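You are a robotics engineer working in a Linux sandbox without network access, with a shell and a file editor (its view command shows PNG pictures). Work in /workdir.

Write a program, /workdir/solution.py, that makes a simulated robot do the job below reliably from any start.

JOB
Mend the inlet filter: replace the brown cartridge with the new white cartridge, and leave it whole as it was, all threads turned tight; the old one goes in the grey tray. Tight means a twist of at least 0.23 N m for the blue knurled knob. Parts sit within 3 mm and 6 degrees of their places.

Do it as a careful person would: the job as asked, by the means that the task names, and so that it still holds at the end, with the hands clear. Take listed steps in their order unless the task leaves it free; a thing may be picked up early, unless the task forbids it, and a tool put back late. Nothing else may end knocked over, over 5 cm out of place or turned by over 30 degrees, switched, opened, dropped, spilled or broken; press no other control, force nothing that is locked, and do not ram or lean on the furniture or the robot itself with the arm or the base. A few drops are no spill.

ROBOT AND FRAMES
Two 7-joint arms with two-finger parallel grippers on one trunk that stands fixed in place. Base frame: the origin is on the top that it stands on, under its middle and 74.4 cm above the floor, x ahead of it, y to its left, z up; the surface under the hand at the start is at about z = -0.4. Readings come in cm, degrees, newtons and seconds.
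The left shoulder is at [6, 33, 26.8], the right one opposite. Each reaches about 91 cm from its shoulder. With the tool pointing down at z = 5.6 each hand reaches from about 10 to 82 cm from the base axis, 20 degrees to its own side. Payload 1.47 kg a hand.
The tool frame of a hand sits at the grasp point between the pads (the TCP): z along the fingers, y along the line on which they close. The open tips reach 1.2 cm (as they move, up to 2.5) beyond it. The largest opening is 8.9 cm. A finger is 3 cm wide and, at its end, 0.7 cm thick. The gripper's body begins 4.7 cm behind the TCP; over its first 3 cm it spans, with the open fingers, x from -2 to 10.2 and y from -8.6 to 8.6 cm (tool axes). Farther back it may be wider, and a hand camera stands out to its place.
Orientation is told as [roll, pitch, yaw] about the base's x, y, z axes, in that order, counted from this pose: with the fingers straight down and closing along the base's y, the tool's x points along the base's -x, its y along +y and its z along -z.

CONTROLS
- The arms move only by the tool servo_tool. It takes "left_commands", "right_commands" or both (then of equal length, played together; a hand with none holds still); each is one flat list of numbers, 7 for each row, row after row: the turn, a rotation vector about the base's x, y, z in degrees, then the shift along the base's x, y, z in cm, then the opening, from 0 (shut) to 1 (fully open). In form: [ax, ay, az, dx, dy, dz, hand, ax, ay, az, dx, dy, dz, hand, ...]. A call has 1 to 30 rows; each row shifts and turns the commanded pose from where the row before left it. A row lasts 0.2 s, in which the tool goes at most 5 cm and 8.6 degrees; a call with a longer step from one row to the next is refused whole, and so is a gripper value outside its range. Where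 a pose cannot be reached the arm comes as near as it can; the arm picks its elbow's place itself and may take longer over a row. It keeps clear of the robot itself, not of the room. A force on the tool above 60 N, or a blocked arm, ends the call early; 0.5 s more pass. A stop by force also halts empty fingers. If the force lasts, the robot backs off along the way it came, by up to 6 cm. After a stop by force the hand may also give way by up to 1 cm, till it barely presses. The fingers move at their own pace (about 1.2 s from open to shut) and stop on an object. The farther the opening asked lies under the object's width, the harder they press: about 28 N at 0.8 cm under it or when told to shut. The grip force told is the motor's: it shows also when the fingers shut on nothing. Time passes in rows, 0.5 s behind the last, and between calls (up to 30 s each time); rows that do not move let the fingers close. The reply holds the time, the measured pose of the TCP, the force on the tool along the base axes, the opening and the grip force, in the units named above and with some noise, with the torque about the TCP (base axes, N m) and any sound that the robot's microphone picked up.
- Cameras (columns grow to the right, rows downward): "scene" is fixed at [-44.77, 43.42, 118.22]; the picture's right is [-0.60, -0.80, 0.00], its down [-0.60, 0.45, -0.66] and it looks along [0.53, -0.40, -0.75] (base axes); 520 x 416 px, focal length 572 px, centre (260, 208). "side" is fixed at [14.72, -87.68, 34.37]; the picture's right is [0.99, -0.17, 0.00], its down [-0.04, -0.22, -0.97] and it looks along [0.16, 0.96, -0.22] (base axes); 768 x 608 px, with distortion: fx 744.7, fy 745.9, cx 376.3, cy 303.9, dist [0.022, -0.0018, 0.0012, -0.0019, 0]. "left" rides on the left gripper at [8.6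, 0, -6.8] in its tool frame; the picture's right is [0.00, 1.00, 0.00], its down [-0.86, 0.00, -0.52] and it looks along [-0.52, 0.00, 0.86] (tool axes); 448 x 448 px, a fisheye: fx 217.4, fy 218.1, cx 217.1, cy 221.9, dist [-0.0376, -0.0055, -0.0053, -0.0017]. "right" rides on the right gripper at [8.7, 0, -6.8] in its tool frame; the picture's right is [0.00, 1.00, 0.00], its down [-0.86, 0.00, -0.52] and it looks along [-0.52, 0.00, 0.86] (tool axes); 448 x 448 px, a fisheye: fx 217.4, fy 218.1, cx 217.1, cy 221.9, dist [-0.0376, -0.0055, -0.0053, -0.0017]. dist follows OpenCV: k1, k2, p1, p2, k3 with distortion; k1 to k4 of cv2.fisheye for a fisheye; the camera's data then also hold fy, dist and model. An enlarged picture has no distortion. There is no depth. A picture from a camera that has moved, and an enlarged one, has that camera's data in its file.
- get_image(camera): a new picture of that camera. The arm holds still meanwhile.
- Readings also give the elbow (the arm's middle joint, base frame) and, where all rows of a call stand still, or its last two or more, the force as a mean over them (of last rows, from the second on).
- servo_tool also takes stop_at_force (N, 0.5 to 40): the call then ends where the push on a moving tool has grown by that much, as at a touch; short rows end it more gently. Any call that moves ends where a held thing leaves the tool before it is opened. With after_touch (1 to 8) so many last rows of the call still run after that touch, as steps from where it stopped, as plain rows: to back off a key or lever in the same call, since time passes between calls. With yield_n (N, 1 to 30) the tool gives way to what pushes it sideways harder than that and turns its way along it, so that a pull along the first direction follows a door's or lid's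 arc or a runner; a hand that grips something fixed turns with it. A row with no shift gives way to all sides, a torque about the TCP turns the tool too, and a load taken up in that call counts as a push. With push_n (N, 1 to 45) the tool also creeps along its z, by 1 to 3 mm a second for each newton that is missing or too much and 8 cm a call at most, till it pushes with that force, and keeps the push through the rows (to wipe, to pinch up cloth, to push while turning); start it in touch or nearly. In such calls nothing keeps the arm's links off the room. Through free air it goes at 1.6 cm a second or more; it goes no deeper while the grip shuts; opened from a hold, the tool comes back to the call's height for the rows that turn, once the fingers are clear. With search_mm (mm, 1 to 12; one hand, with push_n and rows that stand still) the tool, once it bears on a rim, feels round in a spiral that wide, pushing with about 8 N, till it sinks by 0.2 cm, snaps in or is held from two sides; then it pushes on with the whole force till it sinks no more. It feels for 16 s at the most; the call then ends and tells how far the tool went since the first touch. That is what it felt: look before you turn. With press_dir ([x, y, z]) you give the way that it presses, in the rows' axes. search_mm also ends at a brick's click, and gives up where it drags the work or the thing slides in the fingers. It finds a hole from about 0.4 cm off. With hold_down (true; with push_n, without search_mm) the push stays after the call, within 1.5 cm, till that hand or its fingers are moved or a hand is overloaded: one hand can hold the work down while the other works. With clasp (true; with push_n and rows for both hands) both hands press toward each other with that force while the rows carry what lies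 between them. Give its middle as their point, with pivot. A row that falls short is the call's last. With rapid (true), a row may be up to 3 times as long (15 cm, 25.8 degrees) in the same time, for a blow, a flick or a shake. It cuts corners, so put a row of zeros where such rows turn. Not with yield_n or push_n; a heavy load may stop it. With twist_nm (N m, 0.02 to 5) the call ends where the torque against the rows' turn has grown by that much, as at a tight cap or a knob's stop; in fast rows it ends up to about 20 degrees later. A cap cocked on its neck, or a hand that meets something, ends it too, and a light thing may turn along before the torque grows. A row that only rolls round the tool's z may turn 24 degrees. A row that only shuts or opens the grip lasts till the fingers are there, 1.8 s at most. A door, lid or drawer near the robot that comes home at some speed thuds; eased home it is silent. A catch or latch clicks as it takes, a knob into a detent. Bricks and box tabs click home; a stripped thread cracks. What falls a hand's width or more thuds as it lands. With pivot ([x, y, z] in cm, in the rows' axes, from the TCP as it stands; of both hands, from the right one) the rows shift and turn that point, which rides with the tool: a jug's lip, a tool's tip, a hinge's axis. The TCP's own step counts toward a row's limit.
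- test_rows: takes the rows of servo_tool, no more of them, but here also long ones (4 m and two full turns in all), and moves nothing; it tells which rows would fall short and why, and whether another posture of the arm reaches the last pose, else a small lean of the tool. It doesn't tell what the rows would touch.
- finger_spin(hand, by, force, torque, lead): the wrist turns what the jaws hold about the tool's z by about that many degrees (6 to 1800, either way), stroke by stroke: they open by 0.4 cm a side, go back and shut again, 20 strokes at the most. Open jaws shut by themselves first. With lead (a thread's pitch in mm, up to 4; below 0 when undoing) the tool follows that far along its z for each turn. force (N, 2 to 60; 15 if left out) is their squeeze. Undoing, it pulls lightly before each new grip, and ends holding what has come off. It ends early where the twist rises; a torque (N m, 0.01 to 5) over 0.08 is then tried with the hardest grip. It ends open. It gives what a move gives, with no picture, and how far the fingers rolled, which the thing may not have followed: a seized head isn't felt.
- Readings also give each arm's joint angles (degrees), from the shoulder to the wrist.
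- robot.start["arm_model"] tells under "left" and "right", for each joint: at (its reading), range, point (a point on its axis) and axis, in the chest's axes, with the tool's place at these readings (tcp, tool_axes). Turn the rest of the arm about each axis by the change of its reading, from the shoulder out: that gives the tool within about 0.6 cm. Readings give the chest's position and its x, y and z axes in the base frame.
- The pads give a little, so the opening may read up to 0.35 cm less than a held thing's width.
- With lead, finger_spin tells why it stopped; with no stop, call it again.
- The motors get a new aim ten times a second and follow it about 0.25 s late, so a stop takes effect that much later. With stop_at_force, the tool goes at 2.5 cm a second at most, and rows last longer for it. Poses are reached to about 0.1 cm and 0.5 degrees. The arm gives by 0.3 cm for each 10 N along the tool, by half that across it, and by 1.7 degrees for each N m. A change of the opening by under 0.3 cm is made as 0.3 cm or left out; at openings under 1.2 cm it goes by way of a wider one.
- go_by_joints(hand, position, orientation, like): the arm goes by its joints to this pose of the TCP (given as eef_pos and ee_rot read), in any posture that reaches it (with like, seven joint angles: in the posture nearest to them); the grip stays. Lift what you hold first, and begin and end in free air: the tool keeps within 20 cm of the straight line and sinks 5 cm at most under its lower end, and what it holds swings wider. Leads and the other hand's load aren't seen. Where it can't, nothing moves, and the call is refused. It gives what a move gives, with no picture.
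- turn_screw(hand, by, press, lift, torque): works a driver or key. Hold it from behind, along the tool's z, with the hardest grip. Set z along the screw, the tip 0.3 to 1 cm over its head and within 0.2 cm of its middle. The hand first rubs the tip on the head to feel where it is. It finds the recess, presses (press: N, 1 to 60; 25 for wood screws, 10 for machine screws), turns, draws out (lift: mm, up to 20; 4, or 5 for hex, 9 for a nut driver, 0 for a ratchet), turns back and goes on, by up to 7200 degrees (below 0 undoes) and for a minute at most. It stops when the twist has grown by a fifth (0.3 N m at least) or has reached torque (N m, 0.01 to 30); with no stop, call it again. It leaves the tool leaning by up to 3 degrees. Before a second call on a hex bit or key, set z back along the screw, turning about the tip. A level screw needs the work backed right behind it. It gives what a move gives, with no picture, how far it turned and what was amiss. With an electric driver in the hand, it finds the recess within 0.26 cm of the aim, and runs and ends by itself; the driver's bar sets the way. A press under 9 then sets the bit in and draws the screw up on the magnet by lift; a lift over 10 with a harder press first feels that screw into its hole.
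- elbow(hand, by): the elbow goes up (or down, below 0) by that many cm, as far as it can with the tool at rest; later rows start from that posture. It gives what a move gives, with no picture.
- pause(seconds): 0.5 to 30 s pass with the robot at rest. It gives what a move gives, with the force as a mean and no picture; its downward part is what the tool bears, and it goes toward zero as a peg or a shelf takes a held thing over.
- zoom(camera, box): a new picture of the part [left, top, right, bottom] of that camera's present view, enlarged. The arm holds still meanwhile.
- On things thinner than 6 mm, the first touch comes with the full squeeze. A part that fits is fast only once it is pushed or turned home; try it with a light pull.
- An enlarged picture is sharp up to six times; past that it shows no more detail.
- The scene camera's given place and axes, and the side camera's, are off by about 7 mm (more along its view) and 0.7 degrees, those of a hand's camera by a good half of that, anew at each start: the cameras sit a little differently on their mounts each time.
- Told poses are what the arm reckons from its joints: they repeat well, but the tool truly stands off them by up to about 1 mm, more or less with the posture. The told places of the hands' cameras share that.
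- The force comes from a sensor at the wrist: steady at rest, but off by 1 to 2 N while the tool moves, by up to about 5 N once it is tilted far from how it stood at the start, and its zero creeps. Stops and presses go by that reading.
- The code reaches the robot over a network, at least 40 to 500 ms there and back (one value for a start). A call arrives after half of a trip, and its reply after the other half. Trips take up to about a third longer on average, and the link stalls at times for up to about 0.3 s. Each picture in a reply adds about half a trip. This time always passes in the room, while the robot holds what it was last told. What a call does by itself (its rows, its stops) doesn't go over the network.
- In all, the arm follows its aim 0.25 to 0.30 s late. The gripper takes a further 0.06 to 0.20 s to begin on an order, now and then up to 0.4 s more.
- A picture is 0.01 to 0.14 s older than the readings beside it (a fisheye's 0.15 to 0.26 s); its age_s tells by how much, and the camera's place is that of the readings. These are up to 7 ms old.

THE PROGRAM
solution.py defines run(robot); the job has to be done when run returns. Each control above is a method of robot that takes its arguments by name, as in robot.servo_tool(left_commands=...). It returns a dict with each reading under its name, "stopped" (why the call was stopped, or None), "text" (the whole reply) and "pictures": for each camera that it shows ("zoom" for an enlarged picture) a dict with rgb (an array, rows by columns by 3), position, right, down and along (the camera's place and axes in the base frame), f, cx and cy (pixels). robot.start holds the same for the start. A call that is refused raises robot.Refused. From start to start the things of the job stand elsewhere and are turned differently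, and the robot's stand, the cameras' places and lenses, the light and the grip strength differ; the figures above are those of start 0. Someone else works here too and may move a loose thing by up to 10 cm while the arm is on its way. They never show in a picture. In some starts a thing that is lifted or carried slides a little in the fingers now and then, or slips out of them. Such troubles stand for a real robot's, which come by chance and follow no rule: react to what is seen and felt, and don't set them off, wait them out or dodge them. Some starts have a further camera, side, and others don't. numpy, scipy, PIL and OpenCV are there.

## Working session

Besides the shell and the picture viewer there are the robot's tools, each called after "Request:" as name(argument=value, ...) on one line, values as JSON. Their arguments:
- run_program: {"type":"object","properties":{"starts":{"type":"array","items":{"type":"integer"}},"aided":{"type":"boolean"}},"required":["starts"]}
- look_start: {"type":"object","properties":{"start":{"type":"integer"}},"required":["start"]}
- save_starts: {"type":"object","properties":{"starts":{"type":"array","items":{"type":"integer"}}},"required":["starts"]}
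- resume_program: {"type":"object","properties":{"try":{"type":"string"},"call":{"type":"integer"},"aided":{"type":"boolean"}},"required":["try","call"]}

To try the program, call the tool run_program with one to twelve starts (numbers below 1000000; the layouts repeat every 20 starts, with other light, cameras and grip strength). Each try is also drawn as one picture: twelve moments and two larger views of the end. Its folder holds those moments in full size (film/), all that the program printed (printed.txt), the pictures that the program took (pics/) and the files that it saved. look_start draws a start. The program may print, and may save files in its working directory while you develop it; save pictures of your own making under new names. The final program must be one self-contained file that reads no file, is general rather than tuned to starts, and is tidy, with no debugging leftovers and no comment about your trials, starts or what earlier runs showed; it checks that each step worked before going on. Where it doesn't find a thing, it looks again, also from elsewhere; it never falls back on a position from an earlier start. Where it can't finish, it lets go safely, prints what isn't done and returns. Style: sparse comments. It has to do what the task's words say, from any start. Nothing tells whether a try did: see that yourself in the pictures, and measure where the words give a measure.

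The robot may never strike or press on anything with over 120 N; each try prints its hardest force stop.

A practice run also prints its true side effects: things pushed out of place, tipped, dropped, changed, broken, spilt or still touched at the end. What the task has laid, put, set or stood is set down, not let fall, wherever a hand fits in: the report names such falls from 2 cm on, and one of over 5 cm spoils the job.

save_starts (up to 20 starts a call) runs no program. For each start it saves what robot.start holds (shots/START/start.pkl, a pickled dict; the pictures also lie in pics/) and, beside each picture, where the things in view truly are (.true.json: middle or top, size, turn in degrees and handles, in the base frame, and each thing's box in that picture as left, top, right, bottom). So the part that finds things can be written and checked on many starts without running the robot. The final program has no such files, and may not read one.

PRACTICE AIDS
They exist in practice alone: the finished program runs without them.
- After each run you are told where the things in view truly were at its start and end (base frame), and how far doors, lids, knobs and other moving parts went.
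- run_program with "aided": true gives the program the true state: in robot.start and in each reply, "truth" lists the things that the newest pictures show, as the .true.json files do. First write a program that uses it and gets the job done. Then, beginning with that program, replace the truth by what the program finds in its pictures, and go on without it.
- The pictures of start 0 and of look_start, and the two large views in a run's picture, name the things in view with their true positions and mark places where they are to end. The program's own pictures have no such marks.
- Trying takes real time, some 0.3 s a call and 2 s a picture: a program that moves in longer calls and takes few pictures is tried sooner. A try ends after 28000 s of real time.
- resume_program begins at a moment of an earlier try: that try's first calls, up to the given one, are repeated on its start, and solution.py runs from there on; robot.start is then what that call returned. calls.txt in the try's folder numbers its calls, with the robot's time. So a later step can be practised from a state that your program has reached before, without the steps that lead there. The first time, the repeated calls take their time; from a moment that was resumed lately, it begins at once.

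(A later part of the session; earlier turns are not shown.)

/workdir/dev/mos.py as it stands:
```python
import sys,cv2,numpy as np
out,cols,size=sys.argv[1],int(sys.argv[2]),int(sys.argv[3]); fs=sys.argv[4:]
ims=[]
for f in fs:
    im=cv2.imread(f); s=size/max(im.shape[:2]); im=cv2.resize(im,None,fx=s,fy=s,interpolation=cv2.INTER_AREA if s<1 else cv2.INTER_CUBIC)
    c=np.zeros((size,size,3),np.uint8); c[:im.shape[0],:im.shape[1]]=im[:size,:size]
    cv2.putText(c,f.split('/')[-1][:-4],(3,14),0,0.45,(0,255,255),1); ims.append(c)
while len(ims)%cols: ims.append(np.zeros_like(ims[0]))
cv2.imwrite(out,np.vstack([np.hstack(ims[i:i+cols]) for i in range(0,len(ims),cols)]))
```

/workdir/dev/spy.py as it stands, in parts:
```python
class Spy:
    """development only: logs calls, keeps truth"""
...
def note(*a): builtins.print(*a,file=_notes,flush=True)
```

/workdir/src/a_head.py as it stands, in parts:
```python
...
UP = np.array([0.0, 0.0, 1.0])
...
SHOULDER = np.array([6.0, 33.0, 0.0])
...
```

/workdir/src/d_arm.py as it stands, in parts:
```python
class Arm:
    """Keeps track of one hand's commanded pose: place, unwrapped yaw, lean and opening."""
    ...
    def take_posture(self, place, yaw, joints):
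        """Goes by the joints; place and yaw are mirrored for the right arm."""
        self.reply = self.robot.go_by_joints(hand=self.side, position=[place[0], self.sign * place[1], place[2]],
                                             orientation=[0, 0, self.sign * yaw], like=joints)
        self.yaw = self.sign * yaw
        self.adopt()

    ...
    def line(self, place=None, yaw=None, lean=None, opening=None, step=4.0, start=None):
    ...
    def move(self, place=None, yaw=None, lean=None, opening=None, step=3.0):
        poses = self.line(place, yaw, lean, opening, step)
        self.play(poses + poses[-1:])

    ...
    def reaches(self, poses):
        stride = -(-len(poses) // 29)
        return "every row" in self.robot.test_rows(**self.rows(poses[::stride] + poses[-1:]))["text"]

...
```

```bash
cd /workdir && cat runs/016_start4/notes.log; grep test_rows runs/016_start4/calls.log | sed 's/.*(row [0-9]*://; s/;.*//' | cut -c1-50 | grep -v every | sort | uniq -c | sort -rn | head -8; head -12 runs/016_start4/calls.log | cut -c1-150
```

```text
[-54.1, 0.5, -21.2, 84.7, 0.2, 94.9, -90.4] [7.49, -38.31, 56.1]
[ 19.  -21.8   5.5] ............ .#....#..... ........####
[ 22.5 -26.    5.5] ............ ....##...... .......####.
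[ 16.  -26.    5.5] ............ ............ ............
[ 25.  -35.    5.5] #..#..#...#. ...##....... .........##.
[ 35.  -30.    2.7] ############ ...#####.... ###......###
[ 40.  -35.    2.7] ............ ....####.... ##........##
[18.5 29.5  2.7] ............ #.........## ....###.....
[17.  33.   2.7] ............ ............ .....##.....
[12.  21.   2.7] ............ ##.......### ....####....
[ 6.  20.   2.7] ............ ##........## ....####....
[20.  40.   2.7] ............ ###......### ...######...
[ 8.  -3.   2.7] .......##... .##......... .......##...
[ 2.  10.   2.7] ##..#..#..## ............ .#..........
[  3.  -12.    2.7] .########### ..##.#....## ..####..####
[  8.  -20.    2.7] ............ ....#....... ##........##
    169  the arm would meet the robot's body
    144  the arm would meet the other arm
     48  the arm is stretched
     35  joint 2, 4 at its end (1 is at the shoulder)
      5  joint 4, 7 at its end (1 is at the shoulder)
      2  the arm would meet the robot's bod
      2  the arm would meet the other a
      1  the arm would meet the
1 servo_tool 3 t 1.2 [34.68, 18.12, 41.02] [0.0, -0.1, -0.1] F [0.4, 0.3, -0.1] T [-0.04, 0.06, 0.0] w 8.89 0.0 E [ 1. 41. 55.] J7 -144.0  
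2 servo_tool 5 t 2.9 [38.06, -9.29, 41.06] [0.1, -0.1, 0.0] F [-0.1, 0.2, -0.1] T [-0.02, -0.01, 0.0] w 8.89 0.2 E [  5. -35.  56.] J7 -141.3  
3 go_by_joints right [18, -78, 42] [0, 0, -165] [-75, 10, 0, 95, 0, 75, -90] t 6.1 [34.69, 18.12, 41.0] [0.0, 0.0, -0.1] F [0.3, 0.0, -0.1] T [-0.01, 
4 go_by_joints left [34, 16, 40] [0, 0, 60] [30, -25, 0, 115, 0, 90, -90] t 8.1 [34.03, 16.0, 39.98] [0.0, -0.1, 60.2] F [0.1, 0.0, 0.0] T [0.0, 0.02,
5 servo_tool 7 t 10.1 [39.94, 30.01, 37.0] [0.0, 0.0, 60.1] F [0.0, -0.1, -0.2] T [0.01, 0.01, 0.0] w 8.89 0.1 E [-1. 38. 55.] J7 -107.7  
6 get_image {'camera': 'left'} 
7 servo_tool 17 t 14.4 [46.07, 7.91, 37.01] [0.0, -0.1, 169.7] F [0.2, 0.3, 0.2] T [-0.04, 0.04, -0.01] w 8.89 0.0 E [10. 30. 56.] J7 21.6  
8 get_image {'camera': 'left'} 
9 servo_tool 16 t 18.5 [38.1, -14.14, 37.01] [0.1, -0.2, 69.8] F [0.0, 0.2, -0.1] T [-0.03, 0.0, -0.01] w 8.89 0.0 E [17. 21. 52.] J7 -48.5  
10 get_image {'camera': 'left'} 
11 servo_tool 11 t 21.6 [27.04, -0.09, 34.98] [0.1, -0.1, -0.3] F [-0.1, -0.1, 0.3] T [0.01, -0.01, 0.0] w 8.89 0.1 E [ 1. 33. 56.] J7 -129.6  
12 get_image {'camera': 'left'} 
```

```bash
cd /workdir && grep test_rows runs/016_start4/calls.log | sed 's/test_rows.*short: //' | sed -n '1,12p;37,48p;109,120p' | cut -c1-130; grep -l test_rows runs/00*/solution.py runs/01[0-3]*/solution.py; grep -h "go_by_joints" runs/013_start16/solution.py | head
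```

```text
14 row 19, 20, 21, 22 (row 19: the arm would meet the other arm; short by 1.2 cm and 
15 row 16, 17, 18 (row 16: the arm would meet the other arm; short by 0.8 cm and 3.0 
16 row 14 (row 14: the arm would meet the other arm; short by 1.7 cm and 5.0 degrees;
17 row 7, 8, 9 (row 7: the arm would meet the other arm; short by 0.7 cm and 1.0 degr
18 row 7, 8, 9 (row 7: the arm would meet the other arm; short by 1.0 cm and 1.0 degr
19 row 9 (row 9: the arm would meet the other arm; short by 1.3 cm and 0.0 degrees; n
20 row 9 (row 9: the arm would meet the other arm; short by 3.6 cm and 3.0 degrees; n
21 row 8, 9 (row 8: the arm would meet the other arm; short by 2.1 cm and 4.0 degrees
22 row 13 (row 13: the arm would meet the other arm; short by 1.5 cm and 4.0 degrees;
23 row 16, 17 (row 16: the arm would meet the other arm; short by 0.6 cm and 2.0 degr
24 row 21, 22 (row 21: the arm would meet the other arm; short by 1.2 cm and 5.0 degr
25 row 24, 25, 26 (row 24: the arm would meet the other arm; short by 0.4 cm and 2.0 
50 row 19, 20, 21, 22 (row 19: the arm would meet the other arm; short by 0.4 cm and 
51 row 18 (row 18: the arm would meet the other arm; short by 0.5 cm and 2.0 degrees;
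52 row 10, 11, 12, 13 (row 10: the arm would meet the other arm; short by 0.7 cm and 
53 row 7, 8, 9 (row 7: the arm would meet the other arm; short by 2.0 cm and 3.0 degr
54 row 9 (row 9: the arm would meet the other arm; short by 0.9 cm and 1.0 degrees; a
55 row 9 (row 9: the arm would meet the other arm; short by 3.8 cm and 0.0 degrees; a
56 row 8, 9 (row 8: the arm would meet the other arm; short by 2.6 cm and 2.0 degrees
57 row 8, 9 (row 8: the arm would meet the other arm; short by 1.6 cm and 3.0 degrees
58 row 13 (row 13: the arm would meet the other arm; short by 2.6 cm and 7.0 degrees;
59 row 17, 18 (row 17: the arm would meet the other arm; short by 0.7 cm and 3.0 degr
60 row 21, 22 (row 21: the arm would meet the other arm; short by 1.1 cm and 5.0 degr
61 row 25, 26 (row 25: the arm would meet the other arm; short by 0.8 cm and 4.0 degr
122 test_rows {'left_commands': 26} every row is in reach
123 row 12, 13, 14, 15, 16, 17, 18 (row 12: the arm would meet the other arm; short by
124 row 9, 10, 11, 12, 13 (row 9: the arm would meet the other arm; short by 2.2 cm an
125 test_rows {'left_commands': 15} every row is in reach
126 row 10, 11 (row 10: the arm would meet the other arm; short by 1.6 cm and 1.0 degr
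127 row 9, 10, 11 (row 9: the arm would meet the other arm; short by 2.1 cm and 0.0 de
128 test_rows {'left_commands': 15} every row is in reach
129 row 14 (row 14: the arm would meet the other arm; short by 4.0 cm and 0.0 degrees;
130 row 16 (row 16: the arm would meet the other arm; short by 3.8 cm and 0.0 degrees;
131 row 20 (row 20: the arm would meet the other arm; short by 1.6 cm and 0.0 degrees;
132 test_rows {'left_commands': 26} every row is in reach
133 row 23, 24, 25, 26 (row 23: the arm would meet the other arm; short by 1.0 cm and 
runs/002_start0/solution.py
runs/008_start0/solution.py
runs/011_start0/solution.py
runs/013_start16/solution.py
```

```bash
cd /workdir && python dev/mos.py dev/m.png 2 600 runs/016_start4/film/01* runs/016_start4/film/11*; head -c 2500 runs/013_start16/printed.txt
```

```text
Traceback (most recent call last):
  File "solution.py", line 217, in run
    for q in ((42,-8,34),(42,26,34),(30,8,34)): A.move(np.array(q,float)); A.look()
                                                ~~~~~~^^^^^^^^^^^^^^^^^^^
  File "solution.py", line 147, in move
    self.play(poses + poses[-1:])
    ~~~~~~~~~^^^^^^^^^^^^^^^^^^^^
  File "solution.py", line 132, in play
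    raise Fault(why or "a pose was out of reach")
<run_path>.Fault: a pose was out of reach
```

View /workdir/dev/m.png

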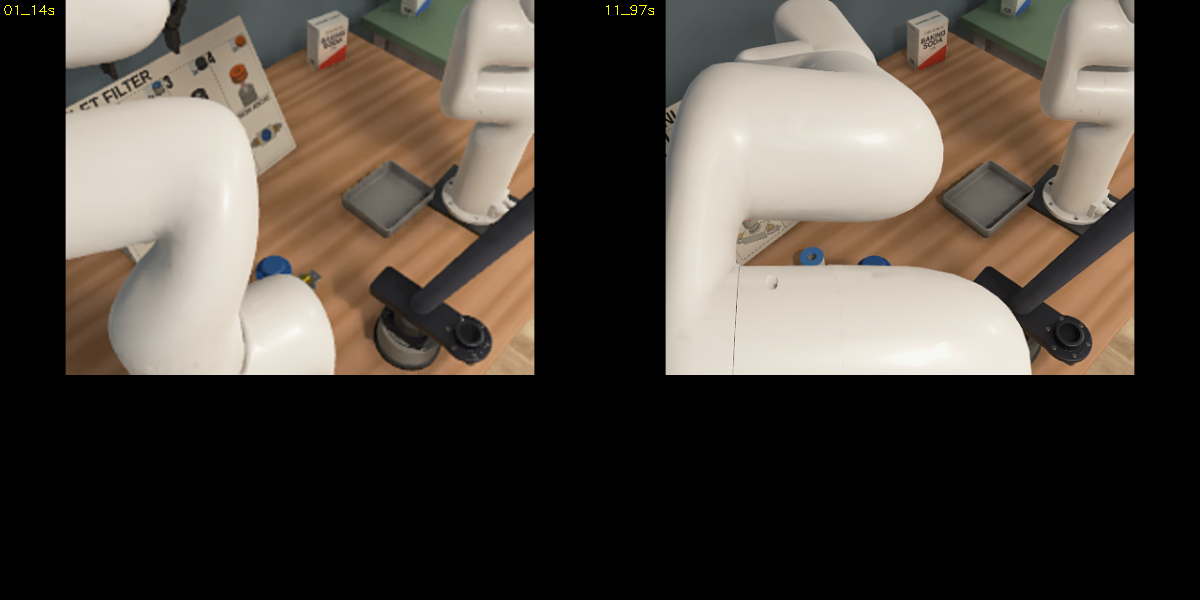

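```bash
cd /workdir && cat > dev/probe1.py <<'EOF'


def run(robot):
    robot=Spy(robot)
    A=Arm(robot,'left'); B=Arm(robot,'right')
    for H in (A,B): H.move(np.array([*H.aim[:2],41.]))
    first=True
    for pl,yw,like in (((18,78,42),165,[-135,0,60,85,0,90,-90]),((6,72,42),180,[-140,-10,50,100,0,90,-90]),((-10,65,42),207,[-117,-20,0,110,0,90,-90]),((30,72,42),150,[45,0,-105,85,0,90,-90])):
        B.take_posture(pl,yw,like); note(B.reply['right_joint angles'],B.reply['right_elbow'])
        if first:
            A.take_posture((34,16,40),60,[30,-25,0,115,0,90,-90]); A.move(np.array([30,8,22.]),90); first=False
        robot.get_image(camera='scene')
        for q in ((19,-21.8,5.5),(22.5,-26,5.5),(16,-26,5.5),(25,-35,5.5),(14,-18,5.5),(8,-20,2.7)):
            q=np.array(q,float); out=[]
            for lean in (0,):
                s=''
                for w in range(45,340,30):
                    x,y,_=q-SHOULDER; yaw=np.degrees(np.arctan2(y,x))+w
                    a=A.line(q+UP*12,yaw,lean); b=A.line(q,start=a[-1])
                    s+='#' if A.reaches(a+b) else '.'
                out.append(s)
            note(q,*out)
EOF
cat src/a_head.py src/b_view.py src/c_table.py src/d_arm.py dev/spy.py dev/probe1.py > solution.py
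```

```text
(no output)
```

Request:
run_program(starts=[4], aided=true)

```text
start 4: the program ran to its end; ended at 51 s after 252 calls; force stops 0; side effects: none; picture: runs/017_start4/film.png
truly, at the start (base frame, cm): white cartridge middle [33.9, 11.6, 0.9], turned 82.0 degrees; black carbon ring middle [19.8, 10.2, 7.4], turned -95.0 degrees; orange softener ring middle [19.8, 10.2, 9.4], turned -95.0 degrees; clear filter bowl middle [19.8, 10.2, 6.5], turned -95.0 degrees; blue knurled knob middle [19.8, 10.2, 12.1], turned -95.0 degrees; brown cartridge middle [19.8, 10.2, 4.4], turned -95.0 degrees; scrap top [19.0, -21.8, -0.5], turned -95.0 degrees; leaflet middle [53.1, -0.6, 12.3], turned -91.0 degrees; grey tray middle [19.0, -21.8, 0.6], turned -95.0 degrees
truly, at the end (base frame, cm): white cartridge middle [33.9, 11.6, 0.9], turned 82.0 degrees; black carbon ring middle [19.8, 10.2, 7.4], turned -95.0 degrees; orange softener ring middle [19.8, 10.2, 9.4], turned -95.0 degrees; clear filter bowl middle [19.8, 10.2, 6.5], turned -95.0 degrees; blue knurled knob middle [19.8, 10.2, 12.1], turned -95.0 degrees; brown cartridge middle [19.8, 10.2, 4.4], turned -95.0 degrees; scrap top [19.0, -21.8, -0.5], turned -95.0 degrees; leaflet middle [53.1, -0.6, 12.3], turned -91.0 degrees; grey tray middle [19.0, -21.8, 0.6], turned -95.0 degrees
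```

```bash
cd /workdir && cat runs/017_start4/notes.log; tail -3 runs/017_start4/printed.txt
```

```text
[-101.4, 0.7, 26.5, 84.5, -0.2, 94.9, -90.1] [7.29, -38.41, 56.0]
[ 19.  -21.8   5.5] ##...#####
[ 22.5 -26.    5.5] .#..#..###
[ 16.  -26.    5.5] ..........
[ 25.  -35.    5.5] ..........
[ 14.  -18.    5.5] ###..#####
[  8.  -20.    2.7] .........#
[-134.2, -18.7, 34.5, 100.2, 10.6, 95.1, -100.1] [11.82, -31.29, 55.89]
[ 19.  -21.8   5.5] ##..######
[ 22.5 -26.    5.5] ##.#######
[ 16.  -26.    5.5] ..........
[ 25.  -35.    5.5] #..#.#####
[ 14.  -18.    5.5] ###.######
[  8.  -20.    2.7] .........#
[-112.0, -20.6, -3.6, 105.8, -1.1, 94.7, -88.7] [7.71, -27.9, 56.11]
[ 19.  -21.8   5.5] ##...#..##
[ 22.5 -26.    5.5] ##.......#
[ 16.  -26.    5.5] ..........
[ 25.  -35.    5.5] ..........
[ 14.  -18.    5.5] ###.######
[  8.  -20.    2.7] ..........
[40.7, 5.6, -103.8, 86.5, 5.3, 94.8, -92.6] [10.59, -35.78, 56.08]
[ 19.  -21.8   5.5] ##..######
[ 22.5 -26.    5.5] ##.#######
[ 16.  -26.    5.5] ..........
[ 25.  -35.    5.5] ##########
[ 14.  -18.    5.5] ###.######
[  8.  -20.    2.7] ..........
```

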